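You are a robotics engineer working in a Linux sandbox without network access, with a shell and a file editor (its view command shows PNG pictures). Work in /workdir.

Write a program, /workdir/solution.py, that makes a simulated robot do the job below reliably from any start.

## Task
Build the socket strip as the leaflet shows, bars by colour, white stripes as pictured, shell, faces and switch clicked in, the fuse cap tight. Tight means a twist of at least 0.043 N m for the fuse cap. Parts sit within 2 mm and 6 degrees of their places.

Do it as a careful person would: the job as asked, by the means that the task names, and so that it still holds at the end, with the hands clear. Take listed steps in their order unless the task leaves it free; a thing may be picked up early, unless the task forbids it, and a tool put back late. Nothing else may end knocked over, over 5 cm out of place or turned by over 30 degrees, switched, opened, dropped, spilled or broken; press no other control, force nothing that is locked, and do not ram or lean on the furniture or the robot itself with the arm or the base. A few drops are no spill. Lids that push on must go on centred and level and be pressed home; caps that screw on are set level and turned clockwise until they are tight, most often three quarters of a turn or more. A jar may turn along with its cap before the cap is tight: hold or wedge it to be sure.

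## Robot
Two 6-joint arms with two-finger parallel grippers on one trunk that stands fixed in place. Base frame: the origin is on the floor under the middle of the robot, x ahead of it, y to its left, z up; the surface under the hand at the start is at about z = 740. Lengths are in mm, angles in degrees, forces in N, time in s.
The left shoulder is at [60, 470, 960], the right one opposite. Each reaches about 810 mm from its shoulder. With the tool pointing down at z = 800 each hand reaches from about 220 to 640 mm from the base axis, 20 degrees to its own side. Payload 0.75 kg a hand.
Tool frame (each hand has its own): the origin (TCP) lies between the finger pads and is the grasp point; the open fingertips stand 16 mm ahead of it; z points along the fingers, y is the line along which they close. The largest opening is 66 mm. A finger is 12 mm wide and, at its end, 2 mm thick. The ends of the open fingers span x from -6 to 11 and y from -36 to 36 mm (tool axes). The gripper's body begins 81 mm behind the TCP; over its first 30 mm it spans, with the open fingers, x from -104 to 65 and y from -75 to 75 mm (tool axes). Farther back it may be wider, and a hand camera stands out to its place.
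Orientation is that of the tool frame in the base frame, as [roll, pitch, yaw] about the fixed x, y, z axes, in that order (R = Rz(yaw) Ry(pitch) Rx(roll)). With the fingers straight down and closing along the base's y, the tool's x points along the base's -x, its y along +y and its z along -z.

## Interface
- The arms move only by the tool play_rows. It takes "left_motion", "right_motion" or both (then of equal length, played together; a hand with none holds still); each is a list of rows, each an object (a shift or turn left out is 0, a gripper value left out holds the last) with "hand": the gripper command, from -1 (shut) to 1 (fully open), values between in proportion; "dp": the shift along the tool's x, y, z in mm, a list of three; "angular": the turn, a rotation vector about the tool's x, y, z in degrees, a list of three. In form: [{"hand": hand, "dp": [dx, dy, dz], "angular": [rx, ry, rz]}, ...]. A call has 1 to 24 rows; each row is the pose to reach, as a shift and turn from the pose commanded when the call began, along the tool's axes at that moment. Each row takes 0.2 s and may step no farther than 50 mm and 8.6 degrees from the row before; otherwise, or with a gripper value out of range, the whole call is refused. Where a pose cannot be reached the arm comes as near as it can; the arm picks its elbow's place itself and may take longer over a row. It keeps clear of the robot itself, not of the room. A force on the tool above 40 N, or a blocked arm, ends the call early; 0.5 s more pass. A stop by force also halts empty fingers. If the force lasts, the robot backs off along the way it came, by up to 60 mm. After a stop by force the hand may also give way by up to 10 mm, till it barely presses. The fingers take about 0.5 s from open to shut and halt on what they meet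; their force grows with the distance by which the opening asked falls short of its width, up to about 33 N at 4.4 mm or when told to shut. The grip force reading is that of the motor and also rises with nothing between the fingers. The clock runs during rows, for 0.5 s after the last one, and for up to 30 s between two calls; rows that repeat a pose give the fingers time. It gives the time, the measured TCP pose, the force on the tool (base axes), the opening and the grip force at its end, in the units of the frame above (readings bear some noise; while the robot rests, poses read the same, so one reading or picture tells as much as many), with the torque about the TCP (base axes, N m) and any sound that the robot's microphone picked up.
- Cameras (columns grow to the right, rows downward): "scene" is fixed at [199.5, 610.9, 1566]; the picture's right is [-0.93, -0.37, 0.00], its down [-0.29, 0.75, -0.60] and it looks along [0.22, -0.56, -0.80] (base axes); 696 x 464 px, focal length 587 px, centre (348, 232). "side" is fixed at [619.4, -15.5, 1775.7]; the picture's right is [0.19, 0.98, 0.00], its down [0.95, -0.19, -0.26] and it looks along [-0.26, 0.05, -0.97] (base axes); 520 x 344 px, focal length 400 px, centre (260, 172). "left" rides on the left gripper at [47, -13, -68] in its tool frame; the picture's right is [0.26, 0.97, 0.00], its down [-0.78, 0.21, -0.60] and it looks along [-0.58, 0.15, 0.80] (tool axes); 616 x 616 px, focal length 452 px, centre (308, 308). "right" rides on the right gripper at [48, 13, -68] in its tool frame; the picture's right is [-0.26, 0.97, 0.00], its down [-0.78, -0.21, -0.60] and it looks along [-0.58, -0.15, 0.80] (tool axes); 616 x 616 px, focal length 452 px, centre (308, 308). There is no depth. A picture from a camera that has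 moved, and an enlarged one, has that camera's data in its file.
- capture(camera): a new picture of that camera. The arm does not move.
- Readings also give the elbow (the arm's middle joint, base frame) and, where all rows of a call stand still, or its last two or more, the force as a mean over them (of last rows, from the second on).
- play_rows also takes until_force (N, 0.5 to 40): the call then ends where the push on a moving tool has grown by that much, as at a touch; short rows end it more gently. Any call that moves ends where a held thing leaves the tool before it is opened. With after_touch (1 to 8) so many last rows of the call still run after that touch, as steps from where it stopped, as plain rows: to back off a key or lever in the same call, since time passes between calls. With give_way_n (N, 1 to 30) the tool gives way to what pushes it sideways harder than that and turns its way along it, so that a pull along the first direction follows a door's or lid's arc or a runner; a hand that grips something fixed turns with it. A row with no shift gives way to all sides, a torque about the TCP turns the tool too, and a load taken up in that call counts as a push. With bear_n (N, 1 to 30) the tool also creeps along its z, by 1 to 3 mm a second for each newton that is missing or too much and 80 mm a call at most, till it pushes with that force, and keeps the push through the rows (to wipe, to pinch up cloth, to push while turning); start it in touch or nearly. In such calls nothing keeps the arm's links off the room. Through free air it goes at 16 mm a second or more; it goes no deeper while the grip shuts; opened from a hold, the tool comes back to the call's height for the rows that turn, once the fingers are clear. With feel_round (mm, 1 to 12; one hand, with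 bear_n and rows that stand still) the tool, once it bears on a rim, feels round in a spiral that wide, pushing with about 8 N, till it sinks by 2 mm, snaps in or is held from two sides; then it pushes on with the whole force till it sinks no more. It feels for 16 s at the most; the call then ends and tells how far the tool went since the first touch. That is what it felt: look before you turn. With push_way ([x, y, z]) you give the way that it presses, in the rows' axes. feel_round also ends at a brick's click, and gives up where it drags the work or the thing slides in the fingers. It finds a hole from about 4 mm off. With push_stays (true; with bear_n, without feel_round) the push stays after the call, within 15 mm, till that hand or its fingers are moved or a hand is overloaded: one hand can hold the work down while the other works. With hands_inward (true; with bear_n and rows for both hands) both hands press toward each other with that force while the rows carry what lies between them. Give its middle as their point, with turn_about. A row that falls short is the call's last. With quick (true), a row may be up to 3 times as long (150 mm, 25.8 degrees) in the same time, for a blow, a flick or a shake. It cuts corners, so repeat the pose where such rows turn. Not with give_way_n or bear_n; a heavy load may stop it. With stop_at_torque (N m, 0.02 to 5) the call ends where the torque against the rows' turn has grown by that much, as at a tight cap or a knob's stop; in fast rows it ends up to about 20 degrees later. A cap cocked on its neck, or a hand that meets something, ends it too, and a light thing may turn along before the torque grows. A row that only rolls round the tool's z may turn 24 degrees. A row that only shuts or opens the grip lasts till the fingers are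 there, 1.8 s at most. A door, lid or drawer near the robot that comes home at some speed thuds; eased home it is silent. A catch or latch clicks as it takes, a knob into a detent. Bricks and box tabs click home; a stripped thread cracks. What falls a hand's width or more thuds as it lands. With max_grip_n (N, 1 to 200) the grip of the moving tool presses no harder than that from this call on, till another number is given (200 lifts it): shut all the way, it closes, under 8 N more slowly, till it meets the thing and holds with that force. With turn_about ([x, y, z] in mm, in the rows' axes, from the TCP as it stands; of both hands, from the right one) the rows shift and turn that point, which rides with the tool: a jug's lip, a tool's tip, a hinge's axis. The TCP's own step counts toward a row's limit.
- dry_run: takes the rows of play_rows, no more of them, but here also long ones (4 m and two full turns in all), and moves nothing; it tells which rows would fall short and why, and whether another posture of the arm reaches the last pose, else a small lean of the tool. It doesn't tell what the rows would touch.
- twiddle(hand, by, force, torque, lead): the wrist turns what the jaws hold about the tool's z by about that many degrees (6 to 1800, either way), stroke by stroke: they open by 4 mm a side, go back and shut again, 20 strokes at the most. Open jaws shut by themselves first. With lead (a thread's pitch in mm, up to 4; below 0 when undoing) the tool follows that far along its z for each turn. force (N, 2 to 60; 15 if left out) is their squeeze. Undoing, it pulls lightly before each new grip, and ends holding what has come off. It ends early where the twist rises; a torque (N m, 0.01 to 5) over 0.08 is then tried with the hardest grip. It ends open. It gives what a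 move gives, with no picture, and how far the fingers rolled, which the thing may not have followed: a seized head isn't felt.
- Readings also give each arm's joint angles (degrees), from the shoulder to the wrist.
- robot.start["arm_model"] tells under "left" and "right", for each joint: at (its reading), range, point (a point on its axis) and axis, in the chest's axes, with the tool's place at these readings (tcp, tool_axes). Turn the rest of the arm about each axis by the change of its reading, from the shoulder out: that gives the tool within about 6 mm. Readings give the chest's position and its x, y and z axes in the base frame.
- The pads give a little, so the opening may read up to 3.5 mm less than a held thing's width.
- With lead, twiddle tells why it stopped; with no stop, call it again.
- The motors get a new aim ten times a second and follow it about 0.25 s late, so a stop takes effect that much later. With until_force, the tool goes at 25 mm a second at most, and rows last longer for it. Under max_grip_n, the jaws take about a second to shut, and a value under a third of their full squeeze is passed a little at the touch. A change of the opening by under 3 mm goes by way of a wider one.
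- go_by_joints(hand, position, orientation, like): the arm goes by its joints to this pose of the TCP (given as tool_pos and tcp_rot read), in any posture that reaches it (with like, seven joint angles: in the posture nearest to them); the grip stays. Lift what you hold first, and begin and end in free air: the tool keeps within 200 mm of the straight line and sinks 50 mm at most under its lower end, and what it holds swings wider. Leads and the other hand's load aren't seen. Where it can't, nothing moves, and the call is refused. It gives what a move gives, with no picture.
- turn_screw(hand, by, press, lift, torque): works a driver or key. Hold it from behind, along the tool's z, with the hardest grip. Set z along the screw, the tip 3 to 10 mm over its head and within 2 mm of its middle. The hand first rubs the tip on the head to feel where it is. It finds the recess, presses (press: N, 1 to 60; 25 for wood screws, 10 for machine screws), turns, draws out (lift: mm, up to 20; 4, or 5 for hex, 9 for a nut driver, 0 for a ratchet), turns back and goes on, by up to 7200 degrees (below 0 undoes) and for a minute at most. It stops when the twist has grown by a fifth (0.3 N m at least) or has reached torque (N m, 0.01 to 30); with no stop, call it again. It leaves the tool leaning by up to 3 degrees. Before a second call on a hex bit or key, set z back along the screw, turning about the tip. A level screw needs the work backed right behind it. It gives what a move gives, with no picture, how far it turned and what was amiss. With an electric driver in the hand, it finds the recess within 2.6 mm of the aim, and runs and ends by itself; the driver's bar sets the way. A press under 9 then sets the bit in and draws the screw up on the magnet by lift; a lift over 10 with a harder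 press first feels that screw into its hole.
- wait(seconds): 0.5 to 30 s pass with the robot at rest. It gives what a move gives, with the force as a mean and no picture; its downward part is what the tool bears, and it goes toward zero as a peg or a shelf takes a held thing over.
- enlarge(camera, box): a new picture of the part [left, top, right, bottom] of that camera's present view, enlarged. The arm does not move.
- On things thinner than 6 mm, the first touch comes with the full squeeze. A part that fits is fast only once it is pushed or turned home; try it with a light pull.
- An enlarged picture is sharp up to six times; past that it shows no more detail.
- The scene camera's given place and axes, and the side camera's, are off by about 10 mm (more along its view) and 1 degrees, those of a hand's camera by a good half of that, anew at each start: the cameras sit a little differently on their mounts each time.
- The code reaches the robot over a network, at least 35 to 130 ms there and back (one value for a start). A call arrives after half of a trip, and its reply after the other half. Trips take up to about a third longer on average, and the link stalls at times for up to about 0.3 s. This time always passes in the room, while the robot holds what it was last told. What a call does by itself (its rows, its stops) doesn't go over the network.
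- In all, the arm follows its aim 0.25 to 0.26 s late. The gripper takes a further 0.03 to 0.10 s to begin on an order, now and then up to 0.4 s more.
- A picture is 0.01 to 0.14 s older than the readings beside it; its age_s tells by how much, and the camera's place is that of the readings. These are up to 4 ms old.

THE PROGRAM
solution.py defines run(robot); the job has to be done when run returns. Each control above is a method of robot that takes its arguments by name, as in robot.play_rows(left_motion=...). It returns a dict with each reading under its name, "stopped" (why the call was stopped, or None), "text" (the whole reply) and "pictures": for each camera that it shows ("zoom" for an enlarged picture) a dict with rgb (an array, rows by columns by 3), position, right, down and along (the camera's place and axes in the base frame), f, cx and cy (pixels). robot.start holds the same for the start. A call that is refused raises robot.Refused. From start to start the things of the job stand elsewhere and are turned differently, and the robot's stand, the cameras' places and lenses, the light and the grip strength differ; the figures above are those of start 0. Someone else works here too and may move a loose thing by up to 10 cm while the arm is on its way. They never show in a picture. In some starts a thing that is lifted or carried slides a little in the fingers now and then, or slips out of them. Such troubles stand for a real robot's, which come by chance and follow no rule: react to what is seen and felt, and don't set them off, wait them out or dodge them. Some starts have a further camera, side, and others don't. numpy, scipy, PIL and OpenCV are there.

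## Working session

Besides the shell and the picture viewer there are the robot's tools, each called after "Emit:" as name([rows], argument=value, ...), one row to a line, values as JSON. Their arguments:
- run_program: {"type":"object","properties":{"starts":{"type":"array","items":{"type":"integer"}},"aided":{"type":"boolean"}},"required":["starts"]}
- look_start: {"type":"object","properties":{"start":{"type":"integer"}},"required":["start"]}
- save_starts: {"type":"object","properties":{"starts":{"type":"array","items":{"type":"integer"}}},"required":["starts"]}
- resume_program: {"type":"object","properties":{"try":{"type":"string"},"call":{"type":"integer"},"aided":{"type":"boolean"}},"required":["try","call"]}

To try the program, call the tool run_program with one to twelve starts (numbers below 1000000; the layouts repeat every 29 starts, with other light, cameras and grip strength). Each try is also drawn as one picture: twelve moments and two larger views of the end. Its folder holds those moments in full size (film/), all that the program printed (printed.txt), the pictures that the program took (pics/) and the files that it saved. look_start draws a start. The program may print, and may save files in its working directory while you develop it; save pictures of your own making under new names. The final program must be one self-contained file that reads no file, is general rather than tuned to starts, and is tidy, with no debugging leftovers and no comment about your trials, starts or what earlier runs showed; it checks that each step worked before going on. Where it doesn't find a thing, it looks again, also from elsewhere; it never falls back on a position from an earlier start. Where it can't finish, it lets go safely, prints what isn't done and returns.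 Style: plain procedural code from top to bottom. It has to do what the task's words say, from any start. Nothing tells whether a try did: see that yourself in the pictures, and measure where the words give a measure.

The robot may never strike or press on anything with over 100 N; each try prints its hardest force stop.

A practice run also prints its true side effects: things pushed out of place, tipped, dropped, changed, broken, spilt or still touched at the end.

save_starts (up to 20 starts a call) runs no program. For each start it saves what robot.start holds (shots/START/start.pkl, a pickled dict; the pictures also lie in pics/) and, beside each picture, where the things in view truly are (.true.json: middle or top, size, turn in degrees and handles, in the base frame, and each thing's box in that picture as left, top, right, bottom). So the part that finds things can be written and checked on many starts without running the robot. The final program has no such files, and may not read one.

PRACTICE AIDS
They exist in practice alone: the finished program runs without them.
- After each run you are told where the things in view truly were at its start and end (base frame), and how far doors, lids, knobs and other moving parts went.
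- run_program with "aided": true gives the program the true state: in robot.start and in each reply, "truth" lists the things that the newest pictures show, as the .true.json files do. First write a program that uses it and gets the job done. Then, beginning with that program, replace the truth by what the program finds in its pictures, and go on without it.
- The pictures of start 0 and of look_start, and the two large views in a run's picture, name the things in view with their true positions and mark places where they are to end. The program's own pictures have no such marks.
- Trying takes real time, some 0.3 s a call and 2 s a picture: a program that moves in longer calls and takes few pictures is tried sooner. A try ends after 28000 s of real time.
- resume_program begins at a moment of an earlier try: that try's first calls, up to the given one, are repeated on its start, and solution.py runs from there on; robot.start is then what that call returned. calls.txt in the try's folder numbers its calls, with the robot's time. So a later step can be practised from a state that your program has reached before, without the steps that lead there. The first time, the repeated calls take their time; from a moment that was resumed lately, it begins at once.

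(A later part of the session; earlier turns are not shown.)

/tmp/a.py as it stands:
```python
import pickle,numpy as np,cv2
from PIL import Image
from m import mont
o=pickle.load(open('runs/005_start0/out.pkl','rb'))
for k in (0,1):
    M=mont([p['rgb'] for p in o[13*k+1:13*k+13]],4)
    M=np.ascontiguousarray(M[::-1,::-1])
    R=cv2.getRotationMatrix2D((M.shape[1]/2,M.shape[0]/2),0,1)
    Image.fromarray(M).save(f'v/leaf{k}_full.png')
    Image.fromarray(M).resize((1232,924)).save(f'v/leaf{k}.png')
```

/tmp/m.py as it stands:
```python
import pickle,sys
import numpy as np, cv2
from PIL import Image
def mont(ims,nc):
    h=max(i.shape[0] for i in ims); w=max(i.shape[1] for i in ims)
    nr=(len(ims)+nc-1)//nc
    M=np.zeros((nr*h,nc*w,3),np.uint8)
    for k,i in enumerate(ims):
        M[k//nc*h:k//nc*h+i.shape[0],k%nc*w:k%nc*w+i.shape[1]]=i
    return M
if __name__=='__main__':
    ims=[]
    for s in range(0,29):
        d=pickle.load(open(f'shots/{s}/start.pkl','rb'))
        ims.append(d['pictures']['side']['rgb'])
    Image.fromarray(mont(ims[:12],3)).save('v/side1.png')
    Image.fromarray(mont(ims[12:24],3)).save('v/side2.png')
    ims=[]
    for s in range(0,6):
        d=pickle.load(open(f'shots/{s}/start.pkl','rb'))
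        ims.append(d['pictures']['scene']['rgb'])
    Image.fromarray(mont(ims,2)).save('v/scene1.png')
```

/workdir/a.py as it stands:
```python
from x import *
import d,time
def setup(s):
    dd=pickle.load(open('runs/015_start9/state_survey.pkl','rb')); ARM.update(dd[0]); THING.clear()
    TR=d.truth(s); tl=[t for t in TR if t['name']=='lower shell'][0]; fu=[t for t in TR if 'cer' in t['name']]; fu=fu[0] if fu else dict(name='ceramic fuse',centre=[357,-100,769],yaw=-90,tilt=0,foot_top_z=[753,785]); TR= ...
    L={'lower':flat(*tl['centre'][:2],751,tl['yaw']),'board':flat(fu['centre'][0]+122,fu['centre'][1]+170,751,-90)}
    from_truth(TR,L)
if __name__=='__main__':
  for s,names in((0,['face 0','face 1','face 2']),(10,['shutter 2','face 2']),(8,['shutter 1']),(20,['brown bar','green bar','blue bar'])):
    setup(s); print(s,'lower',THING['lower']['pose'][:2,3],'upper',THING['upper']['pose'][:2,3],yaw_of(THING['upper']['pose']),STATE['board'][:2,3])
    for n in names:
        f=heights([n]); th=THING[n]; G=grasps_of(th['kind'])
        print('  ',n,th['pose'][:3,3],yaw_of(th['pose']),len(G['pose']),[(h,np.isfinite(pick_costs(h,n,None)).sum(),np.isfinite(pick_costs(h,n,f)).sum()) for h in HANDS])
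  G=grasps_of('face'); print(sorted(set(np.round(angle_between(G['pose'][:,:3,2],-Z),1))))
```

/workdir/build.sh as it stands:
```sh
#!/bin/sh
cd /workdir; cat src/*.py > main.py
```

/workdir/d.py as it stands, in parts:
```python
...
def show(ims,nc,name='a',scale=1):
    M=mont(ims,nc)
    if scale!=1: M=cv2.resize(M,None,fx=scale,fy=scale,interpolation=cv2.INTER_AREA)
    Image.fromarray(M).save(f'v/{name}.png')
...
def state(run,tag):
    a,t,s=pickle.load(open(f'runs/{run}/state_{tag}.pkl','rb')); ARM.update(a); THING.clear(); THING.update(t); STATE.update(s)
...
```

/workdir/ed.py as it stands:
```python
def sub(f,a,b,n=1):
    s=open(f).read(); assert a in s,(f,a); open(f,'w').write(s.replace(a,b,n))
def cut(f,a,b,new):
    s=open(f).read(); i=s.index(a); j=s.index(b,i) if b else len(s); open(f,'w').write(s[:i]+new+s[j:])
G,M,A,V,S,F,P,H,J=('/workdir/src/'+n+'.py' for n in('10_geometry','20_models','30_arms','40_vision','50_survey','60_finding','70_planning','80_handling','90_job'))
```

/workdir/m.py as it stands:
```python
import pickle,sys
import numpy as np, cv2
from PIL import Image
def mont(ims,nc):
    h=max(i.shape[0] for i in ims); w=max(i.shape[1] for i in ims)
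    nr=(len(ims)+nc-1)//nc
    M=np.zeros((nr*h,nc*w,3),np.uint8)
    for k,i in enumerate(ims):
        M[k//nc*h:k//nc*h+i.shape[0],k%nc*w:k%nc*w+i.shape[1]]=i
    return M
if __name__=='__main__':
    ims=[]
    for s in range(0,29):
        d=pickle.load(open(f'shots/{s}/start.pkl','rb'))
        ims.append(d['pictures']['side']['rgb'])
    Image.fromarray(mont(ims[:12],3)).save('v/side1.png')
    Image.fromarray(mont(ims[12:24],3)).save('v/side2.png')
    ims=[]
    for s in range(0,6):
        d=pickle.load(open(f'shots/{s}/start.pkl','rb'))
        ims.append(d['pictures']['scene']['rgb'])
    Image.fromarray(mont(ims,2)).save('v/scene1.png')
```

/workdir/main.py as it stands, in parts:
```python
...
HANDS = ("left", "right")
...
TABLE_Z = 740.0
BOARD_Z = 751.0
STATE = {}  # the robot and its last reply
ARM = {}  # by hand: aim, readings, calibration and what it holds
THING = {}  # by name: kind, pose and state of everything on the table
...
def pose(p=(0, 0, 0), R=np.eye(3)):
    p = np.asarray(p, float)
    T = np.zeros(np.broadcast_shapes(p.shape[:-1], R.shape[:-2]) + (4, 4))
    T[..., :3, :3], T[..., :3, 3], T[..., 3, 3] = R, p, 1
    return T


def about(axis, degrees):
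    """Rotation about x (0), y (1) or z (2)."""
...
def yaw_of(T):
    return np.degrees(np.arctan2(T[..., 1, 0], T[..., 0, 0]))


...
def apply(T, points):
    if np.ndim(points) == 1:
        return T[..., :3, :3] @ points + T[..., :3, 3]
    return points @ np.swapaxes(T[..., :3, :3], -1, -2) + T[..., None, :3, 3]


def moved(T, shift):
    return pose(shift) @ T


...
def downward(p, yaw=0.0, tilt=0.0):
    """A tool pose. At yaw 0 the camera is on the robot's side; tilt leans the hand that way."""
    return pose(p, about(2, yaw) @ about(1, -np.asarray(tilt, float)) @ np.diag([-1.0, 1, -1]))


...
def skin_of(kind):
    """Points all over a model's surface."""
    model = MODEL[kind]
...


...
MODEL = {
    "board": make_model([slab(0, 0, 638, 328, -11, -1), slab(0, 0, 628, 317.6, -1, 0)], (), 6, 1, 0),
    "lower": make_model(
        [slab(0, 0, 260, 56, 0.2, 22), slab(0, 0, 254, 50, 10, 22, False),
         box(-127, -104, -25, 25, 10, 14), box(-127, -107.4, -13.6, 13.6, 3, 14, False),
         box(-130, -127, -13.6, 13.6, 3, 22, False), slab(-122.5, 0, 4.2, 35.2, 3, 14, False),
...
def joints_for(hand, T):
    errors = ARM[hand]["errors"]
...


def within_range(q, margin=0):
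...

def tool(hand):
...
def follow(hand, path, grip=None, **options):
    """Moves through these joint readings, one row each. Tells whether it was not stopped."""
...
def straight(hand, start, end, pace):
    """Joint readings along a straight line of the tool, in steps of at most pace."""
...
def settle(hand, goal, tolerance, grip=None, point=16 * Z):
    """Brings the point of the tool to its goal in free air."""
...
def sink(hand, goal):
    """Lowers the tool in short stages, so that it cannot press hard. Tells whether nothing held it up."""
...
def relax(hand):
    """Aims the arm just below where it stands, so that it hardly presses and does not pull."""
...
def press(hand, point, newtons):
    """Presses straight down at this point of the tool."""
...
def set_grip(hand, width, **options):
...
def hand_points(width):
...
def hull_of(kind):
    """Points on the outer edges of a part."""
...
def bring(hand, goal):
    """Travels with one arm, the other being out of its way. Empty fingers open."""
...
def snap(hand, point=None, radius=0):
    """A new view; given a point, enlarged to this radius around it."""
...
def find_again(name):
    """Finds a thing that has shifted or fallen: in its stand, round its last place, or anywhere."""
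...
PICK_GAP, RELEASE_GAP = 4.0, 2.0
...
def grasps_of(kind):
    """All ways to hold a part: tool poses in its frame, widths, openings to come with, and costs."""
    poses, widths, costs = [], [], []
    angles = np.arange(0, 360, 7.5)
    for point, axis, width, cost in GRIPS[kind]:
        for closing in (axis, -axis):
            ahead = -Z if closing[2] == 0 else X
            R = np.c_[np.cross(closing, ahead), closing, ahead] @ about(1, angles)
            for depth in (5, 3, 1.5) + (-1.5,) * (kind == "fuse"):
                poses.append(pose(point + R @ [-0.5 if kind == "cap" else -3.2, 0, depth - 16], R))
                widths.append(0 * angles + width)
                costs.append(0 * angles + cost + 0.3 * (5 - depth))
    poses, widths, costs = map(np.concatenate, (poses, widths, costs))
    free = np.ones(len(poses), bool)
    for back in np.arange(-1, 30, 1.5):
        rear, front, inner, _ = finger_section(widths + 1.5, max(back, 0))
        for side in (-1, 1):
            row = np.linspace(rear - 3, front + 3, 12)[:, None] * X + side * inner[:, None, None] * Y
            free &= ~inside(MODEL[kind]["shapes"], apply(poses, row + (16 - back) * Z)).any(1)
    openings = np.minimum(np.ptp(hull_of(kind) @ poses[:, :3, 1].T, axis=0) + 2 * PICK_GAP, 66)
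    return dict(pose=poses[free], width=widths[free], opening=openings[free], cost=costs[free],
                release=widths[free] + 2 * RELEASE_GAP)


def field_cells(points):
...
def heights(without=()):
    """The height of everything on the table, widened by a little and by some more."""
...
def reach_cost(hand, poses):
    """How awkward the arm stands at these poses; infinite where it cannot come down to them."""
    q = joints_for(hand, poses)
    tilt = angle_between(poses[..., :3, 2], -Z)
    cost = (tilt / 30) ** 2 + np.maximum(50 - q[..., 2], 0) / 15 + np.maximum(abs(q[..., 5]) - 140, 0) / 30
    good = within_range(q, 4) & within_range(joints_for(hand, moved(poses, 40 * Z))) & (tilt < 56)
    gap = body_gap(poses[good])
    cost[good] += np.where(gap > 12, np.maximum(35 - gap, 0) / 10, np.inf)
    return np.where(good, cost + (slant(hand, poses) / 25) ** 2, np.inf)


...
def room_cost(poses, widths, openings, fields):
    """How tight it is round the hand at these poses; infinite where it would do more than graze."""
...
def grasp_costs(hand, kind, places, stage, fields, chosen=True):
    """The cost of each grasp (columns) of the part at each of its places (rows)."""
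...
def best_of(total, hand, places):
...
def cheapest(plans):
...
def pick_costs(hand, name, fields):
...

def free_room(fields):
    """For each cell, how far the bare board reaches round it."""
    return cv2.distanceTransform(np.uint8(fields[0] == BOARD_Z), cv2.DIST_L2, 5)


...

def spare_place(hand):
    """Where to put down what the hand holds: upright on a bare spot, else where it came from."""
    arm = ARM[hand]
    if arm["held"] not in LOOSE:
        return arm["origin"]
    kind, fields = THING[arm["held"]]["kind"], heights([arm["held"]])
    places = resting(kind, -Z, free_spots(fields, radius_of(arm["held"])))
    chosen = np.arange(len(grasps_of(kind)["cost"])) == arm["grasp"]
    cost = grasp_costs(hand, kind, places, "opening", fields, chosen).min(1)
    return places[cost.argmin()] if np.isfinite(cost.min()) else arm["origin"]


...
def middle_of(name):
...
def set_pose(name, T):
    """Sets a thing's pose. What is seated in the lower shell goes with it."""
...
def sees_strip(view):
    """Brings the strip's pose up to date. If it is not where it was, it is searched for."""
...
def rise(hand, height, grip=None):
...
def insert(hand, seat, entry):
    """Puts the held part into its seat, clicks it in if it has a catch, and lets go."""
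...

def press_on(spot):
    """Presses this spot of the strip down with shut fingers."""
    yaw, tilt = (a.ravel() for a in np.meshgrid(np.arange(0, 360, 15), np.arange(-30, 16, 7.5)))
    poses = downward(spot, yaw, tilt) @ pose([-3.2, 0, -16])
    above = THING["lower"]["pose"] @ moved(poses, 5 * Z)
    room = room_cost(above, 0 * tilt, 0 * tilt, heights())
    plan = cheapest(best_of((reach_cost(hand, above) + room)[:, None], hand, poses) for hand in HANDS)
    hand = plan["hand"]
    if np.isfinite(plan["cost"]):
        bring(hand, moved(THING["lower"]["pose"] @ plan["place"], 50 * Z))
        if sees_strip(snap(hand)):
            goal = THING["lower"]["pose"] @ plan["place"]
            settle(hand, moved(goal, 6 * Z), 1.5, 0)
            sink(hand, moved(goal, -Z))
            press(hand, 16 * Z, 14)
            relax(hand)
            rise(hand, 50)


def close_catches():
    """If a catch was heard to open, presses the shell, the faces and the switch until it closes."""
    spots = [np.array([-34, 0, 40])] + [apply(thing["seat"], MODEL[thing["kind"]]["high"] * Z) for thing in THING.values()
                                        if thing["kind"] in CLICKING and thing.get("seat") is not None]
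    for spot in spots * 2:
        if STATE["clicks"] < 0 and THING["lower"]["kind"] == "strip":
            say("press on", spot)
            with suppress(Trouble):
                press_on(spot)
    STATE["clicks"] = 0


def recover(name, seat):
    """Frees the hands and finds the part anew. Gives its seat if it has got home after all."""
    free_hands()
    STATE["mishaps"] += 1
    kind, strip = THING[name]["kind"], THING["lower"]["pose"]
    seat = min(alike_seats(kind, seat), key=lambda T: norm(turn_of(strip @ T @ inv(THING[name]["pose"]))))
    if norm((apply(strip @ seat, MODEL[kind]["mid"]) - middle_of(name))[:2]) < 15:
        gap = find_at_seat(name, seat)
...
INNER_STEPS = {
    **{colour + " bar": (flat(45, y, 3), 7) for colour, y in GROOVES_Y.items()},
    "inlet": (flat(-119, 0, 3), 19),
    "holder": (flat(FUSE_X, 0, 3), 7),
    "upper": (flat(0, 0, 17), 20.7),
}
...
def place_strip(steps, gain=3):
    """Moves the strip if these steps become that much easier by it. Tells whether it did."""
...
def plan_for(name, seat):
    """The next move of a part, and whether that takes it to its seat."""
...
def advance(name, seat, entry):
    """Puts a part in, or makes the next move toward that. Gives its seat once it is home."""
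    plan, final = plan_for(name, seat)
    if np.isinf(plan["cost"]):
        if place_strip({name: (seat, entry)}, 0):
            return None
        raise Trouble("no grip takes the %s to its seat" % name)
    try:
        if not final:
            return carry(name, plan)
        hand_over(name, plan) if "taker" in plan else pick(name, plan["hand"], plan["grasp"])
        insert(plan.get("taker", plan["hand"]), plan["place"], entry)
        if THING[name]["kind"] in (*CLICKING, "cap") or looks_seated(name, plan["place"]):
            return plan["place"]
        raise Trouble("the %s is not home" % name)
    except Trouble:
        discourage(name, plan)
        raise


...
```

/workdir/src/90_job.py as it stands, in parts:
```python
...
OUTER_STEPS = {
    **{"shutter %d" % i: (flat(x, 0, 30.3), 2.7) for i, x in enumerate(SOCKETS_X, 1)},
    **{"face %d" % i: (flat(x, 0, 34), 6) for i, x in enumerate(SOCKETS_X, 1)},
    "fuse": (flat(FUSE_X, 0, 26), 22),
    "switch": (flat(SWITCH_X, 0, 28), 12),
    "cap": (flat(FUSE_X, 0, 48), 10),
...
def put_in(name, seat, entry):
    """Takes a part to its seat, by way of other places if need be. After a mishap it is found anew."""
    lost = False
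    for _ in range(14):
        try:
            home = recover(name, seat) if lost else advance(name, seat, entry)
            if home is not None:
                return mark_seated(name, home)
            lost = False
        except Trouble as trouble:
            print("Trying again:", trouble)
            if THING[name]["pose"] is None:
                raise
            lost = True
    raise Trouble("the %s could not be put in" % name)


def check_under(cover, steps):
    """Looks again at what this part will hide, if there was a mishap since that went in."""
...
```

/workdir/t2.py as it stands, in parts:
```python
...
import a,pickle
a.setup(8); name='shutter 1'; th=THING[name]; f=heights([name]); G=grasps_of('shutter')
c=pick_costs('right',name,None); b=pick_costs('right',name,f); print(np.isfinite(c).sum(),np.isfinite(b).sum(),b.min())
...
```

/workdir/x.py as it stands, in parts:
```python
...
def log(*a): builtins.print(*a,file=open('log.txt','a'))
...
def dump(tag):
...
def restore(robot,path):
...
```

View /workdir/v/a.png

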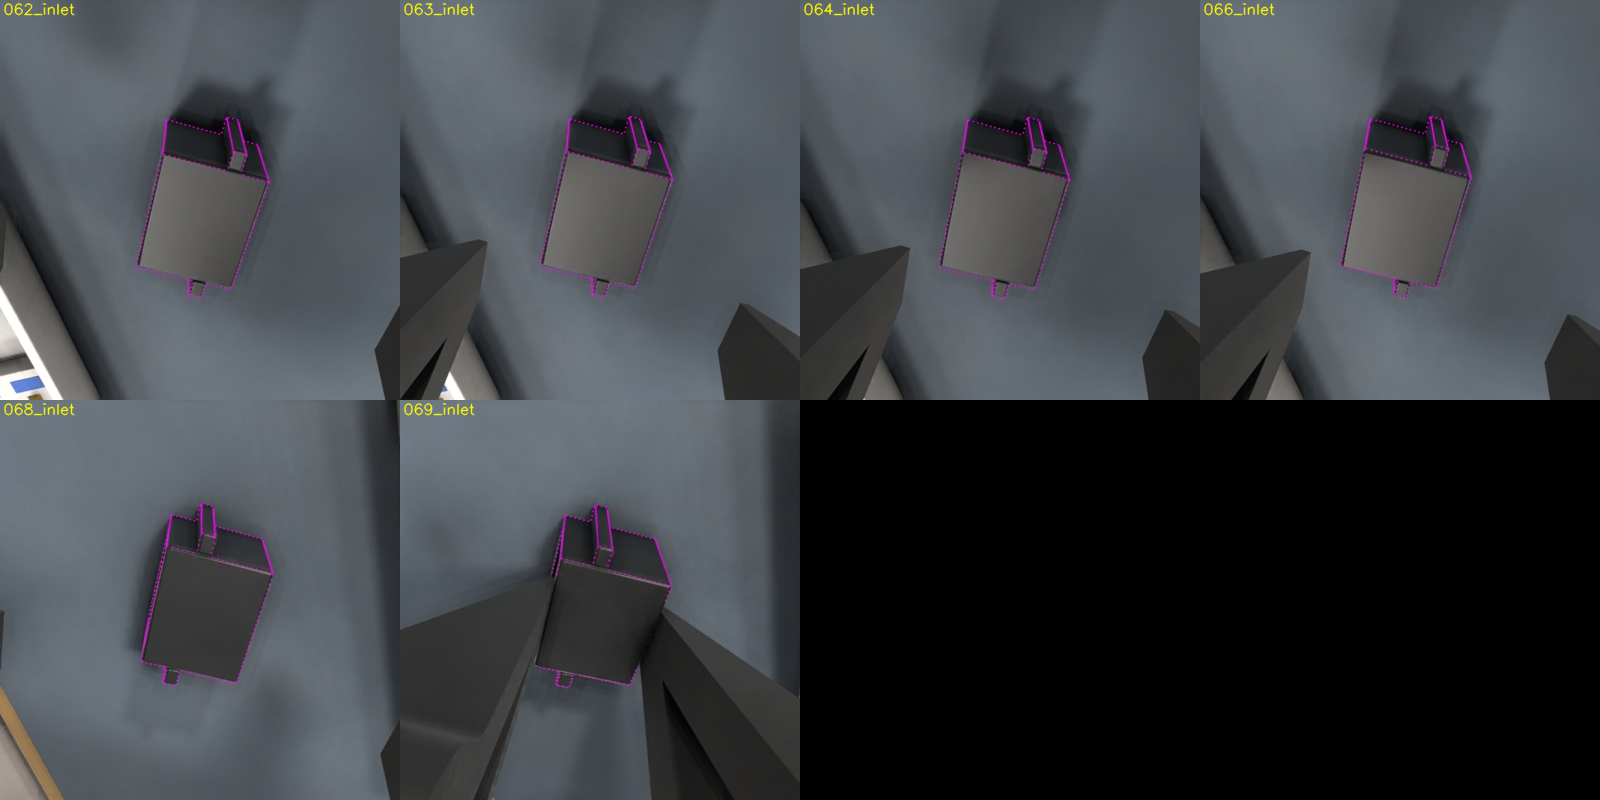

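```bash
cd /workdir; export OPENBLAS_NUM_THREADS=1; python - <<'E'
from ed import *
sub(P,'''    cost = (tilt / 30) ** 2 + np.maximum(50 - q[..., 2], 0) / 15 + np.maximum(abs(q[..., 5]) - 140, 0) / 30
''','''    cost = (tilt / 30) ** 2 + np.maximum(abs(q[..., 5]) - 140, 0) / 30
    cost += np.maximum(50 - q[..., 2], 0) / 15 + np.maximum(36 - q[..., 2], 0) / 4
''')
sub(P,'''def free_room(fields):
    """For each cell, how far the bare board reaches round it."""
    return cv2.distanceTransform(np.uint8(fields[0] == BOARD_Z), cv2.DIST_L2, 5)
''','''def free_room(fields, level=BOARD_Z):
    """For each cell, how far a bare surface of this height reaches round it."""
    return cv2.distanceTransform(np.uint8(abs(fields[0] - level) < 2), cv2.DIST_L2, 5)
''')
sub(P,'''def spare_place(hand):''','''def fingertip_plan(spots, fields):
    """The hand and the tool's pose at the first spot with which shut fingers best reach all these spots."""
    yaw, tilt = (a.ravel() for a in np.meshgrid(np.arange(0, 360, 15), np.arange(-30, 16, 7.5)))
    poses = np.array([downward(spot, yaw, tilt) for spot in spots]) @ pose([-3.2, 0, -16])
    room = np.max([room_cost(moved(some, 5 * Z), 0 * tilt, 0 * tilt, fields) for some in poses], 0)
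    return cheapest(best_of((reach_cost(hand, poses).max(0) + room)[:, None], hand, poses[0]) for hand in HANDS)


def way_out(name, fields):
    """The shift along which a hemmed-in part can slide to where it has most room."""
    hull = apply(THING[name]["pose"], hull_of(THING[name]["kind"]))
    shifts = about(2, np.arange(0, 360, 5))[:, None, :, 0] * np.arange(0, 161, 4)[:, None]
    cells = field_cells(hull + shifts[..., None, :])
    clash = (fields[0][cells] > hull[:, 2] + 2).mean(2)
    passable = np.minimum.accumulate(clash <= clash[:, :1] + 0.02, axis=1)
    level = BOARD_Z if hull[:, 2].min() > TABLE_Z + 6 else TABLE_Z
    gain = free_room(fields, level)[cells].clip(0, 25).mean(2) - norm(shifts, axis=2) / 25
    return shifts.reshape(-1, 3)[np.where(passable, gain, -np.inf).argmax()]


def spare_place(hand):''')
cut(H,'def press_on(spot):','def close_catches','''def press_on(spot):
    """Presses this spot of the strip down with shut fingers."""
    strip = THING["lower"]["pose"]
    plan = fingertip_plan([apply(strip, spot)], heights())
    if np.isinf(plan["cost"]):
        return
    hand = plan["hand"]
    bring(hand, moved(plan["place"], 50 * Z))
    if sees_strip(snap(hand)):
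        goal = THING["lower"]["pose"] @ inv(strip) @ plan["place"]
        settle(hand, moved(goal, 6 * Z), 1.5, 0)
        sink(hand, moved(goal, -Z))
        press(hand, 16 * Z, 14)
        relax(hand)
        rise(hand, 50)


def drag_free(name):
    """Slides a hemmed-in part away under shut fingers. Tells whether there was a way to do so."""
    fields, skin = heights([name]), apply(THING[name]["pose"], skin_of(THING[name]["kind"]))
    shift, near = way_out(name, fields), skin[norm((skin - middle_of(name))[:, :2], axis=1) < 4]
    spot = np.r_[middle_of(name)[:2], near[:, 2].max()]
    plan = fingertip_plan(np.linspace(spot, spot + shift, 12), fields)
    if norm(shift) < 8 or np.isinf(plan["cost"]):
        return False
    say("drag", name, plan["hand"], plan["cost"], shift)
    hand, goal = plan["hand"], moved(plan["place"], -3 * Z)
    bring(hand, moved(goal, 45 * Z))
    settle(hand, moved(goal, 12 * Z), 1.5, 0)
    sink(hand, goal)
    follow(hand, straight(hand, goal, moved(goal, shift), 4))
    rise(hand, 50)
    set_pose(name, moved(THING[name]["pose"], shift))
    find_again(name)
    return True


''')
sub(J,'if place_strip({name: (seat, entry)}, 0):','if place_strip({name: (seat, entry)}, 0) or drag_free(name):')
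E
./build.sh; cat > t1.py <<'E'
from d import *
main.say=print
R='038_start72'; state(R,'green bar'); STATE['reply']={'time_s':0}
for flip in (90,-90):
    T=pose([458,9.5,753.4],about(2,91)@about(0,flip)); T=moved(T,np.array([458,9.5,753.4])-apply(T,MODEL['bar']['mid'])); THING['blue bar']['pose']=T
    t=time.time(); f=heights(['blue bar']); s=way_out('blue bar',f); print(s,time.time()-t)
    spot=middle_of('blue bar')+2.4*Z; p=fingertip_plan(np.linspace(spot,spot+s,12),f); print(p['cost'],p['hand'],time.time()-t)
    THING['blue bar']['pose']=moved(T,s)
    for k in range(3):
        plan,final=plan_for('blue bar',INNER_STEPS['blue bar'][0]); print(final,plan['cost'],plan['hand'],plan['place'][:3,3],yaw_of(plan['place']))
        if final or np.isinf(plan['cost']): break
        THING['blue bar']['pose']=plan['place']
state('039_start70','upper'); print(fingertip_plan([apply(THING['lower']['pose'],np.array([-34,0,40]))],heights()))
E
python t1.py; python plan.py 2>&1 | head -3; cat plan.py
```

```text
[  9.76 111.57   0.  ] 0.5449013710021973
0.2499999999999999 left 0.5737504959106445
blue bar direct left inf t 0
handover left inf
False inf left [ 489.37 -132.15  753.4 ] 75.0
[ 3.46 -2.    0.  ] 0.16320371627807617
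2.0025563751272557 left 0.19196462631225586
blue bar direct left inf t 0
handover left inf
False inf left [ 489.37 -132.15  753.4 ] -105.0
{'cost': np.float64(0.0), 'hand': 'left', 'grasp': np.int64(0), 'place': array([[ -1.  ,   0.  ,   0.  , 518.11],
       [  0.  ,   1.  ,   0.  , 235.23],
       [  0.  ,   0.  ,  -1.  , 807.02],
       [  0.  ,   0.  ,   0.  ,   1.  ]])}
from x import *
import a,d,time,sys
def sim(s,verbose=True):
    a.setup(s); STATE['reply']={'time_s':0}; STATE['mishaps']=0; STATE['clicks']=0; out=[]; t=time.time()
    for k in('shutter','face'):
        THING[k+' 3']=THING.pop(k+' 0')
    for n,th in THING.items():
        if th.get('tilt',0)>3 and th['kind'] in('face','shutter','inlet','holder','cap','switch'):
            T=th['pose']; b=(T[:2,3]-STATE['board'][:2,3])@STATE['board'][:2,:2]; k=np.argmax(abs(b)-[319,164]); outw=STATE['board'][:3,k]*np.sign(b[k])
            T=nudged(T,np.r_[0,0,0,np.cross(Z,outw)*th['tilt']],middle_of(n)); hull=apply(T,hull_of(th['kind']))
            on=(abs(apply(inv(STATE['board']),hull)[:,:2])<[319,164]).all(1); th['pose']=moved(T,-Z*(hull[:,2]-np.where(on,751,740)).min())
    def carry(name,plan): set_pose(name,plan['place']); out.append(f"<{name[:3]} {plan['hand'][0]} {plan['cost']:.0f} t{angle_between(plan['place'][2,:3],Z):.0f}>"); tip(name)
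    def tip(name):
        T=THING[name]['pose']
        if name!='lower' and angle_between(T[2,:3],Z)<50: THING[name]['pose']=flat(*T[:2,3],751,yaw_of(T))
    cur=[0]
    def pick(name,hand,j): cur[0]=name,hand,j
    def insert(hand,seat,entry):
        name,_,j=cur[0]; g=grasps_of(THING[name]['kind'])['pose'][j]; out.append(f"{name[:2]}{hand[0].upper()}{last[0]:.0f}"); STATE['clicks']=1; THING[name]['tight']=True
    last=[0]; dp=main.__dict__.setdefault('_dp',main.direct_plan)
    def direct(name,seat): p=dp(name,seat); last[0]=p['cost']; return p
    main.carry,main.pick,main.insert,main.direct_plan,main.looks_seated,main.say=carry,pick,insert,direct,lambda *a:True,lambda *a:None
    for steps in(INNER_STEPS,OUTER_STEPS):
        main.place_strip(steps)
        for name,(seat,entry) in steps.items():
            try: main.put_in(name,seat,entry)
            except Trouble as e: out.append('FAIL:'+name); main.mark_seated(name,seat)
    builtins.print(s,' '.join(o for o in out if o[-1] not in '012' or o[-2].isdigit() or o[0]=='F'),round(time.time()-t),flush=True)
if __name__=='__main__':
    for s in map(int,sys.argv[1:]): sim(s)
```

```bash
cd /workdir; export OPENBLAS_NUM_THREADS=1; cat > t1.py <<'E'
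from d import *
main.say=print
R='038_start72'; state(R,'green bar'); STATE['reply']={'time_s':0}
g=grasps_of('bar')
for flip,s in ((90,(0,0,0)),(90,(9.76,111,0)),(-90,(0,0,0))):
    T=pose([458,9.5,753.4],about(2,91)@about(0,flip)); T=moved(T,np.array([458,9.5,753.4])+s-apply(T,MODEL['bar']['mid'])); THING['blue bar']['pose']=T
    f=heights(['blue bar'])
    for hand in HANDS:
        c=pick_costs(hand,'blue bar',f); c0=pick_costs(hand,'blue bar',None); k=np.argsort(c)[:3]
        print(flip,s,hand,np.isfinite(c).sum(),np.isfinite(c0).sum(),c[k],apply(g['pose'][k[0]],16*Z),g['width'][k],g['opening'][k])
f=heights()[0]; im=np.uint8((f-735).clip(0,50)*5)[80:520,350:950]; show([np.dstack([im]*3)],1,scale=1.5)
E
python t1.py
```

```text
90 (0, 0, 0) left 0 671 [inf inf inf] [ 3.2  0.  15. ] [4.8 4.8 4.8] [12.8 12.8 12.8]
90 (0, 0, 0) right 0 608 [inf inf inf] [ 3.2  0.  15. ] [4.8 4.8 4.8] [12.8 12.8 12.8]
90 (9.76, 111, 0) left 0 1020 [inf inf inf] [ 3.2  0.  15. ] [4.8 4.8 4.8] [12.8 12.8 12.8]
90 (9.76, 111, 0) right 0 138 [inf inf inf] [ 3.2  0.  15. ] [4.8 4.8 4.8] [12.8 12.8 12.8]
-90 (0, 0, 0) left 0 625 [inf inf inf] [ 3.2  0.  15. ] [4.8 4.8 4.8] [12.8 12.8 12.8]
-90 (0, 0, 0) right 0 552 [inf inf inf] [ 3.2  0.  15. ] [4.8 4.8 4.8] [12.8 12.8 12.8]
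```

View /workdir/v/a.png

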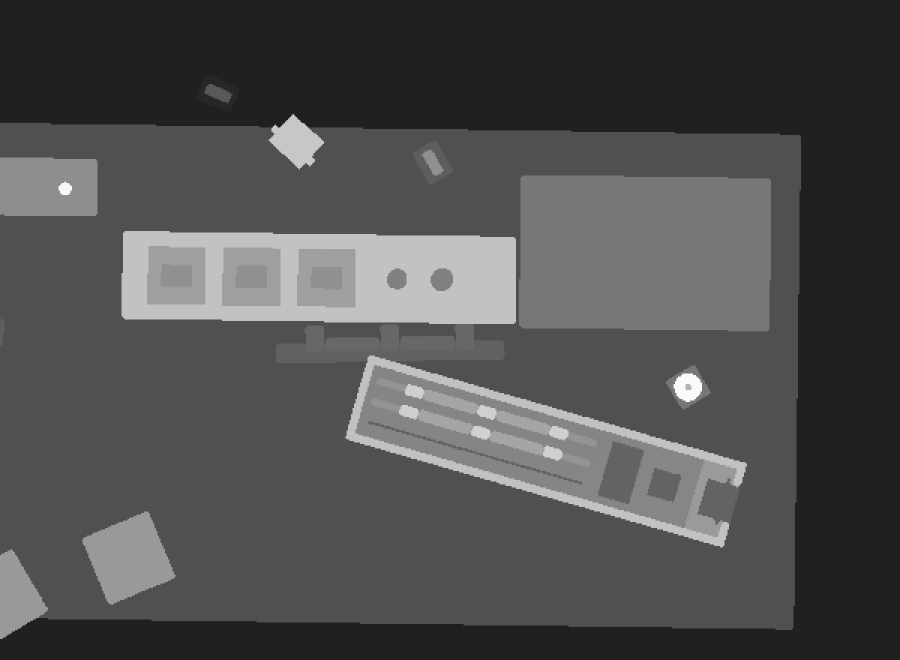

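```bash
cd /workdir; export OPENBLAS_NUM_THREADS=1; cat > t1.py <<'E'
from d import *
R='038_start72'; state(R,'green bar'); STATE['reply']={'time_s':0}
g=grasps_of('bar')
for s in ((9.76,111,0),(0,-150,0)):
    T=pose([458,9.5,753.4],about(2,91)@about(0,90)); T=moved(T,np.array([458,9.5,753.4])+s-apply(T,MODEL['bar']['mid'])); THING['blue bar']['pose']=T
    f=heights(['blue bar']); c0=pick_costs('left','blue bar',None); c=pick_costs('left','blue bar',f); print(np.isfinite(c).sum())
    P=T@g['pose']; ks=np.flatnonzero((P[:,2,2]<-0.999)&(P[:,2,3]>767.5))
    for k in ks[:12]:
        pts=apply(P[k],hand_points(g['opening'][k])); gap=pts[:,2]-f[0][field_cells(pts)]
        print(apply(g['pose'][k],16*Z),apply(P[k],16*Z),g['opening'][k],g['cost'][k],c0[k],c[k],gap.min().round(1),pts[gap.argmin()])
E
python t1.py
```

```text
0
[-53.2  -1.5  11. ] [468.69  67.31 751.9 ] 30.0 1.05 1.05 inf -18.8 [486.75  64.76 754.9 ]
[-46.8  -1.5  11. ] [468.58  73.71 751.9 ] 30.0 1.05 1.05 inf -18.8 [486.74  65.24 754.9 ]
[46.8 -1.5 11. ] [466.94 167.29 751.9 ] 30.0 1.05 1.05 inf -4.0 [448.91 168.   754.9 ]
[53.2 -1.5 11. ] [466.83 173.69 751.9 ] 30.0 1.05 1.05 inf -4.0 [448.77 176.24 754.9 ]
[-3.2 -1.5 11. ] [467.82 117.3  751.9 ] 30.0 8.05 8.05 inf -1.0 [448.44 117.47 757.9 ]
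[ 3.2 -1.5 11. ] [467.7 123.7 751.9] 30.0 8.05 8.05 inf -1.0 [448.27 127.28 757.9 ]
[-28.2   -1.5    6.75] [464.    92.23 751.9 ] 30.0 9.05 9.05 inf -15.9 [444.7   87.97 757.9 ]
[-21.8   -1.5    6.75] [463.89  98.63 751.9 ] 30.0 9.05 9.05 inf -15.9 [444.69  88.93 757.9 ]
[21.8  -1.5   6.75] [463.13 142.22 751.9 ] 30.0 9.05 9.05 inf -7.0 [448.16 140.16 751.9 ]
[28.2  -1.5   6.75] [463.02 148.62 751.9 ] 30.0 9.05 9.05 inf -7.0 [447.99 150.16 751.9 ]
[-68.2  -1.5   5. ] [462.95  52.21 751.9 ] 30.0 10.65 10.887435564398766 inf -18.9 [444.99  49.03 754.9 ]
[-61.8  -1.5   5. ] [462.84  58.6  751.9 ] 30.0 10.65 10.699811478704214 inf -18.9 [444.78  61.15 754.9 ]
0
[-53.2  -1.5  11. ] [ 458.93 -193.69  751.9 ] 30.0 1.05 inf inf 0.9 [ 443.96 -195.75  751.9 ]
[-46.8  -1.5  11. ] [ 458.82 -187.29  751.9 ] 30.0 1.05 inf inf 0.9 [ 473.78 -185.23  751.9 ]
[46.8 -1.5 11. ] [457.18 -93.71 751.9 ] 30.0 1.05 inf inf -21.9 [442.22 -95.77 751.9 ]
[53.2 -1.5 11. ] [457.07 -87.31 751.9 ] 30.0 1.05 inf inf -21.9 [442.04 -85.77 751.9 ]
[-3.2 -1.5 11. ] [ 458.06 -143.7   751.9 ] 30.0 8.05 inf inf -21.9 [ 441.43 -145.79  751.9 ]
[ 3.2 -1.5 11. ] [ 457.94 -137.3   751.9 ] 30.0 8.05 inf inf -21.9 [ 441.26 -135.79  751.9 ]
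[-28.2   -1.5    6.75] [ 454.24 -168.77  751.9 ] 30.0 9.05 inf inf -21.9 [ 439.22 -167.5   751.9 ]
[-21.8   -1.5    6.75] [ 454.13 -162.37  751.9 ] 30.0 9.05 inf inf -21.9 [ 439.1  -160.83  751.9 ]
[21.8  -1.5   6.75] [ 453.37 -118.78  751.9 ] 30.0 9.05 inf inf -21.9 [ 438.4  -120.84  751.9 ]
[28.2  -1.5   6.75] [ 453.26 -112.38  751.9 ] 30.0 9.05 inf inf -21.9 [ 438.23 -110.84  751.9 ]
[-68.2  -1.5   5. ] [ 453.19 -208.79  751.9 ] 30.0 10.65 inf inf 0.9 [ 438.22 -210.86  751.9 ]
[-61.8  -1.5   5. ] [ 453.08 -202.4   751.9 ] 30.0 10.65 inf inf 0.9 [ 468.05 -200.33  751.9 ]
```

```bash
cd /workdir; export OPENBLAS_NUM_THREADS=1; python - <<'E'
from ed import *
sub(P,'''    openings = np.minimum(np.ptp(hull_of(kind) @ poses[:, :3, 1].T, axis=0) + 2 * PICK_GAP, 66)
''','''    spans = widths if kind == "bar" else np.ptp(hull_of(kind) @ poses[:, :3, 1].T, axis=0)
    openings = np.minimum(spans + 2 * PICK_GAP, 66)
''')
cut(P,'def way_out','def spare_place','''def way_out(name, fields):
    """The shift along which a hemmed-in part can slide to where it is best picked up."""
    kind, T = THING[name]["kind"], THING[name]["pose"]
    hull = apply(T, hull_of(kind))
    shifts = about(2, np.arange(0, 360, 5))[:, None, :, 0] * np.arange(0, 161, 4)[:, None]
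    cells = field_cells(hull + shifts[..., None, :])
    clash = (cv2.erode(fields[0], np.ones((5, 5)))[cells] > hull[:, 2] + 2).mean(2)
    passable = np.minimum.accumulate(clash <= clash[:, :1] + 0.02, axis=1)
    level = BOARD_Z if hull[:, 2].min() > TABLE_Z + 6 else TABLE_Z
    effort = (norm(shifts, axis=2) / 100 - free_room(fields, level)[cells].clip(0, 25).mean(2) / 4)[passable]
    best = np.argsort(effort)[:200:4]
    shifts = shifts[passable][best]
    picks = [grasp_costs(hand, kind, moved(T, shifts), "opening", fields) + grasps_of(kind)["cost"] for hand in HANDS]
    return shifts[(np.min(picks, (0, 2)).clip(0, 30) + effort[best]).argmin()]


''')
E
./build.sh; cat > t1.py <<'E'
from d import *
main.say=print
R='038_start72'; state(R,'green bar'); STATE['reply']={'time_s':0}
for flip in (90,-90):
    T=pose([458,9.5,753.4],about(2,91)@about(0,flip)); T=moved(T,np.array([458,9.5,753.4])-apply(T,MODEL['bar']['mid'])); THING['blue bar']['pose']=T
    t=time.time(); f=heights(['blue bar']); s=way_out('blue bar',f); print(s,time.time()-t)
    spot=middle_of('blue bar')+2.4*Z; p=fingertip_plan(np.linspace(spot,spot+s,12),f); print(p['cost'],p['hand'],time.time()-t)
    THING['blue bar']['pose']=moved(T,s)
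    for k in range(3):
        plan,final=plan_for('blue bar',INNER_STEPS['blue bar'][0]); print(final,plan['cost'],plan['hand'],plan['place'][:3,3],yaw_of(plan['place']))
        if final or np.isinf(plan['cost']): break
        THING['blue bar']['pose']=plan['place']
E
python t1.py
```

```text
[  -0. -144.    0.] 3.6280853748321533
2.2389233565177826 right 3.6567745208740234
blue bar direct left inf t 0
handover right 7.566146385839502
True 7.566146385839502 right [45. 14.  3.] 180.0
[  -0. -144.    0.] 0.9080486297607422
2.2389233565177826 right 0.9370756149291992
blue bar direct left inf t 0
handover right 8.316146385839502
True 8.316146385839502 right [45. 14.  3.] 0.0
```

```bash
cd /workdir; export OPENBLAS_NUM_THREADS=1; grep -n " 506\.\| 505\.\| 507\." runs/038_start72/calls.txt; cat > drop.py <<'E'
from x import *
import x, traceback
def install(counts,seed=0):
    look=main.look_in_hand; rng=np.random.default_rng(seed)
    def look_in_hand(hand):
        name=ARM[hand]['held']
        if counts.get(name,0)>0 and sys._getframe(1).f_code.co_name=='insert':
            counts[name]-=1; log('DROP',name,middle_of(name))
            T=tool(hand); U=moved(T@pose(R=about(0,rng.uniform(-20,20))),np.r_[rng.uniform(-40,10),rng.uniform(-30,30),10])
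            if counts[name]%2==0 and within_range(joints_for(hand,U)): follow(hand,straight(hand,T,U,10))
            ARM[hand]['held']=None
            set_grip(hand,min(66,ARM[hand]['width']+25)); set_grip(hand,0); ARM[hand]['held']=name
        return look(hand)
    main.look_in_hand=look_in_hand
def go(robot,path,names):
    restore(robot,path)
    try:
        for name in names:
            steps=INNER_STEPS if name in INNER_STEPS else OUTER_STEPS
            if name=='shutter 1': main.place_strip(steps); main.close_catches()
            main.check_under(name,steps); main.put_in(name,*steps[name]); main.close_catches(); dump(name)
        builtins.print('all done')
    except Exception as e:
        log(traceback.format_exc()); builtins.print('EXC',repr(e)[:150]); dump('exc')
E
cat > solution.py <<'E'
import sys; sys.path.insert(0,"/workdir")
from x import *
import drop
drop.install({'blue bar':4})
def run(robot): drop.go(robot,'/workdir/runs/038_start72/state_green bar.pkl',['blue bar'])
E
sed -i 's/    for _ in range(14):/    for _ in range(30):/' src/90_job.py; ./build.sh
```

```text
250:250 506.1 s play_rows
251:251 506.2 s enlarge
```

Emit:
resume_program(try="038_start72", call=251)

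```text
start 72: the program ran to its end; ended at 2795 s after 1156 calls; force stops 0; side effects: none; picture: runs/040_start72/film.png
truly, at the start (base frame, mm): lower shell middle [509.0, -30.0, 762.0], turned -90.0 degrees; brown contact bar middle [359.0, 187.0, 764.0], turned -90.0 degrees; green contact bar middle [394.0, 187.0, 764.0], turned -90.0 degrees; blue contact bar middle [429.0, 187.0, 764.0], turned -90.0 degrees; power inlet middle [323.0, -46.0, 763.0], turned 139.0 degrees; fuse holder middle [483.0, 218.0, 773.0], turned -59.0 degrees; safety shutter middle [336.0, 45.0, 757.0], turned -150.0 degrees; safety shutter middle [453.0, -252.0, 757.0], turned 83.0 degrees; safety shutter middle [292.0, -99.0, 746.0], turned -112.0 degrees; upper shell middle [414.0, -30.0, 762.0], turned -90.0 degrees; switch button middle [370.0, -383.0, 752.0], turned 43.0 degrees; fuse cap middle [357.0, -315.0, 758.0], turned 90.0 degrees; socket face middle [603.0, -154.0, 758.0], turned -156.0 degrees; socket face middle [580.0, -342.0, 758.0], turned -13.0 degrees; socket face middle [631.0, -240.0, 758.0], turned -58.0 degrees; card tray left inner wall middle [449.0, -418.0, 741.0], turned to 0.0 degrees (shut 90.0, open 0.0)
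truly, at the end (base frame, mm): lower shell middle [527.0, 124.0, 762.0], turned -105.0 degrees; brown contact bar middle [502.0, 84.0, 765.0], turned 75.0 degrees; green contact bar middle [516.0, 80.0, 765.0], turned -105.0 degrees; blue contact bar middle [502.0, -111.0, 762.0], turned -75.0 degrees; power inlet middle [323.0, -46.0, 763.0], turned 139.0 degrees; fuse holder middle [483.0, 218.0, 773.0], turned -59.0 degrees; safety shutter middle [336.0, 45.0, 757.0], turned -150.0 degrees; safety shutter middle [453.0, -252.0, 757.0], turned 83.0 degrees; safety shutter middle [292.0, -99.0, 746.0], turned -112.0 degrees; upper shell middle [414.0, -30.0, 762.0], turned -90.0 degrees; switch button middle [370.0, -383.0, 752.0], turned 43.0 degrees; fuse cap middle [357.0, -315.0, 758.0], turned 90.0 degrees; socket face middle [603.0, -154.0, 758.0], turned -157.0 degrees; socket face middle [580.0, -342.0, 758.0], turned -13.0 degrees; socket face middle [631.0, -240.0, 758.0], turned -58.0 degrees; grey work board middle [479.0, -30.0, 752.0], turned -90.0 degrees
truly, parts that move: card tray left inner wall turns from 90 (shut) to 0 (open) degrees: 0 at the start, 0 to 0 on the way, 0 at the end; card tray left front ear turns from 90 (shut) to 0 (open) degrees: 0 at the start, 0 to 0 on the way, 0 at the end
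EXC Trouble('the blue bar could not be put in')
```

```bash
cd /workdir; grep -v "sees_strip\|looks_seated\|find_again rack\|^blue bar \[" runs/040_start72/log.txt | cut -c1-140 | head -130
```

```text
blue bar direct left 4.1 t 506.2
  [1] sight_part blue bar 0.41 [-0.2 -1.3  0.1] [-0.2 -0.2 -0.4] sd [0.2 0.1 1. ]
   at grasp [ 0.4 -2.8  4. ] 20
  [2] sight_part blue bar 0.40 [ 0.  -0.2  0.1] [ 0.  -0.2  0.1] sd [0.2 0.1 0.9]
   at grasp [ 0.   0.2 -0.9] 20
   closed 4.1 4.8 [ 0.2 -0.3  0.7]
  [3] pick blue bar 0.45 [-0.1 -0.  -0. ] [-1.1  0.5  0.3] sd [1. 1. 1.]
DROP blue bar [486.7  91.3 824.5]
Trying again: the blue bar slipped from the fingers
examine bar 0.59 [486.9  89.6 761.9] tilt 0.0 73.0
  [5] find_parts blue bar 0.59 [0. 0. 0.] [ 0. -0. -0.] sd [1. 1. 1.]
blue bar direct left inf t 562.6
strip plan 1.0000085350957306
drag blue bar left 0.0 [-12.   20.8   0. ]
examine bar 0.6 [475.   93.8 753.7] tilt 90.0 73.0
  [7] find_parts blue bar 0.60 [0. 0. 0.] [ 0. -0. -0.] sd [1. 1. 1.]
blue bar direct left inf t 606.4
handover left inf
strip plan 0.24362733960151672
drag blue bar left 0.0 [-6.8 18.8  0. ]
examine bar 0.58 [473.9  97.1 753.8] tilt 90.0 73.0
  [9] find_parts blue bar 0.58 [0. 0. 0.] [-0. -0.  0.] sd [1. 1. 1.]
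blue bar direct left inf t 648.0
handover left inf
strip plan 0.24362733960151672
drag blue bar left 0.0 [-2.1 23.9  0. ]
examine bar 0.55 [473.  101.4 754.1] tilt 90.0 -107.0
  [11] find_parts blue bar 0.55 [0. 0. 0.] [ 0. -0.  0.] sd [1. 1. 1.]
blue bar direct left inf t 695.4
handover left inf
strip plan 0.24362733960151672
drag blue bar left 0.0 [ 0. 24.  0.]
examine bar 0.57 [472.7 105.9 754.1] tilt 90.0 -107.0
  [13] find_parts blue bar 0.57 [0. 0. 0.] [-0.  0. -0.] sd [1. 1. 1.]
blue bar direct left inf t 742.8
handover left inf
strip plan 0.24362733960151672
drag blue bar left 0.0 [-1.7 19.9  0. ]
examine bar 0.55 [472.4 108.2 753.7] tilt 90.0 72.0
  [15] find_parts blue bar 0.55 [0. 0. 0.] [ 0. -0.  0.] sd [1. 1. 1.]
blue bar direct left inf t 785.4
handover left inf
carry blue bar left 12.1 [354.  -45.  753.4] -90.0 tilt 90.0
  [16] sight_part blue bar 0.47 [0.7 0.6 0.4] [0.7 0.4 0.1] sd [0.  0.1 0.3]
   at grasp [ 0.9 -1.9 -2.9] 8
  [17] sight_part blue bar 0.46 [ 0.  -0.1  0.2] [-0.2  0.1 -0. ] sd [0.  0.1 0.3]
   at grasp [-0.4 -0.8 -1. ] 8
   closed 13.0 13.5 [0.7 0.2 0.6]
Trying again: the blue bar slipped from the fingers
Trying again: the blue bar slipped from the fingers
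examine bar 0.55 [472.9 106.9 753.6] tilt 90.0 73.0
  [19] find_parts blue bar 0.55 [0. 0. 0.] [-0.  0.  0.] sd [1. 1. 1.]
blue bar direct left inf t 847.7
handover left inf
strip plan 0.24362733960151672
drag blue bar left 0.0 [-2.1 11.8  0. ]
examine bar 0.55 [472.6 108.4 753.9] tilt 90.0 73.0
  [21] find_parts blue bar 0.55 [0. 0. 0.] [ 0. -0.  0.] sd [1. 1. 1.]
blue bar direct left inf t 894.7
handover left inf
carry blue bar left 12.2 [354.  -45.  753.4] -90.0 tilt 90.0
  [22] sight_part blue bar 0.40 [-0.2 -0.1  0.2] [-0.2  0.1  0.1] sd [0.1 0.2 0.8]
   at grasp [-0.3 -0.  -1.1] 8
   closed 12.7 13.5 [-0.2 -0.1  0.6]
examine bar 0.61 [363.9 -45.4 753.5] tilt 90.0 90.0
  [24] find_parts blue bar 0.61 [0. 0. 0.] [0. 0. 0.] sd [1. 1. 1.]
blue bar direct left inf t 953.7
handover left inf
carry blue bar right 8.6 [ 489.4 -132.2  753.4] 75.0 tilt 90.0
  [25] sight_part blue bar 0.44 [-0.3  0.8  0.2] [ 0.2  0.3 -0.3] sd [0.1 0.2 0.9]
   at grasp [-0.1  1.4 -0.2] 8
   closed 12.9 13.5 [ 0.8  0.1 -0.1]
examine bar 0.49 [ 501.7 -135.2  752.9] tilt 90.0 -105.0
examine bar 0.53 [ 501.7 -135.2  753. ] tilt 90.0 -105.0
  [27] find_parts blue bar 0.53 [0. 0. 0.] [ 0. -0. -0.] sd [1. 1. 1.]
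blue bar direct left inf t 1044.3
handover right 7.5537226321011
  [28] sight_part blue bar 0.47 [-0. -0. -0.] [ 0.6 -0.  -0.3] sd [0.2 0.1 1. ]
   at grasp [-0.8  0.4  0.3] 20
   closed 20.9 22.0 [-0.4 -0.9 -1.3]
  [29] pick blue bar 0.39 [ 0.3 -0.4 -0.2] [-0.1  0.   0.1] sd [1. 1. 1.]
  [30] sight_part blue bar 0.40 [-1.1  0.5  0.6] [ 1.7 -0.7 -0.1] sd [0.1 0.1 0.4]
   at grasp [ 0.4 -0.4 -1.3] 20
   closed 4.1 4.8 [0.1 0.9 1. ]
  [31] hand_over blue bar 0.41 [-0.6  0.   0.7] [0.6 0.7 0.1] sd [1. 1. 1.]
DROP blue bar [445.8  16.1 824.2]
Trying again: the blue bar slipped from the fingers
examine bar 0.35 [460.4  11.  765. ] tilt 111.0 -99.0
examine bar 0.44 [460.4  11.2 765.5] tilt 117.0 81.0
  [33] find_parts blue bar 0.44 [0. 0. 0.] [ 0.  0. -0.] sd [1. 1. 1.]
blue bar direct left inf t 1150.4
handover left inf
carry blue bar left 12.1 [355.2 -45.  763.2] 90.0 tilt 117.0
  [34] sight_part blue bar 0.40 [-0.2 -0.1  0.9] [-0.3  0.2 -0.1] sd [0.1 0.4 0.4]
   at grasp [0.  1.6 0.6] 8
   closed 1.3 11.060254037844386 [ 4.1 -2.4  8.4]
examine bar 0.16 [358.3 -50.3 760.9] tilt 41.0 -91.0
examine bar 0.37 [360.1 -50.6 762.8] tilt 180.0 -91.0
examine bar 0.37 [360.  -50.8 762.7] tilt 180.0 89.0
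  [36] find_parts blue bar 0.37 [0. 0. 0.] [ 0. -0.  0.] sd [1. 1. 1.]
blue bar direct left inf t 1235.6
handover left inf
carry blue bar right 4.9 [ 500. -120.  773.] -75.0 tilt 180.0
  [37] sight_part blue bar 0.44 [-0.4  0.8 -0. ] [-0.5  1.1 -0.1] sd [0.1 0.1 0.8]
   at grasp [ 0.1 -0.5  0.4] 8
   closed 3.8 4.8 [ 0.2 -0.8 -0.4]
  [38] pick blue bar 0.52 [-0.  -0.4 -0.3] [-0.8  0.6 -0.1] sd [1. 1. 1.]
   in hand 0.52 0.42 change 5.1 [-0.2 -0.1  2.1] [ 0.6 -2.1 -0.1]
  [39] look_in_hand blue bar 0.42 [ 0.   0.1 -2.7] [-2.1 -0.   0.1] sd [1. 1. 1.]
examine bar 0.37 [ 501.3 -118.4  761.7] tilt 180.0 -75.0
examine bar 0.36 [ 501.4 -118.4  761.5] tilt 180.0 105.0
  [41] find_parts blue bar 0.36 [0. 0. 0.] [ 0. -0.  0.] sd [1. 1. 1.]
blue bar direct left inf t 1331.6
handover left inf
carry blue bar right 3.6 [ 500. -120.  773.] 105.0 tilt 180.0
  [42] sight_part blue bar 0.52 [0.3 0.1 0.1] [ 0.2 -0.1 -0.1] sd [0.1 0.3 1. ]
   at grasp [ 0.2 -0.4  0.7] 20
   closed 4.1 4.8 [-1.3 -0.3 -1.4]
  [43] pick blue bar 0.46 [-1.2 -0.6 -0.3] [-0.9 -0.   0. ] sd [1. 1. 1.]
   in hand 0.46 0.48 change 0.5 [-0.1 -0.1  0.3] [ 0.2 -0.1  0. ]
  [44] look_in_hand blue bar 0.48 [-0.2 -0.5 -0.9] [-0.1  0.2 -0. ] sd [1. 1. 1.]
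examine bar 0.38 [ 500.4 -118.1  761.6] tilt 180.0 105.0
examine bar 0.34 [ 500.4 -118.1  761.5] tilt 180.0 105.0
examine bar 0.4 [ 500.3 -118.1  761.4] tilt 180.0 105.0
examine bar 0.39 [ 500.3 -118.1  761.3] tilt 180.0 105.0
  [46] find_parts blue bar 0.39 [0. 0. 0.] [-0.  0. -0.] sd [1. 1. 1.]
blue bar direct left inf t 1444.1
handover left inf
carry blue bar right 3.5 [ 500. -120.  773.] -75.0 tilt 180.0
  [47] sight_part blue bar 0.49 [ 0.  -0.1 -0. ] [ 0.2 -0.3 -0.1] sd [0.1 0.3 1.2]
```

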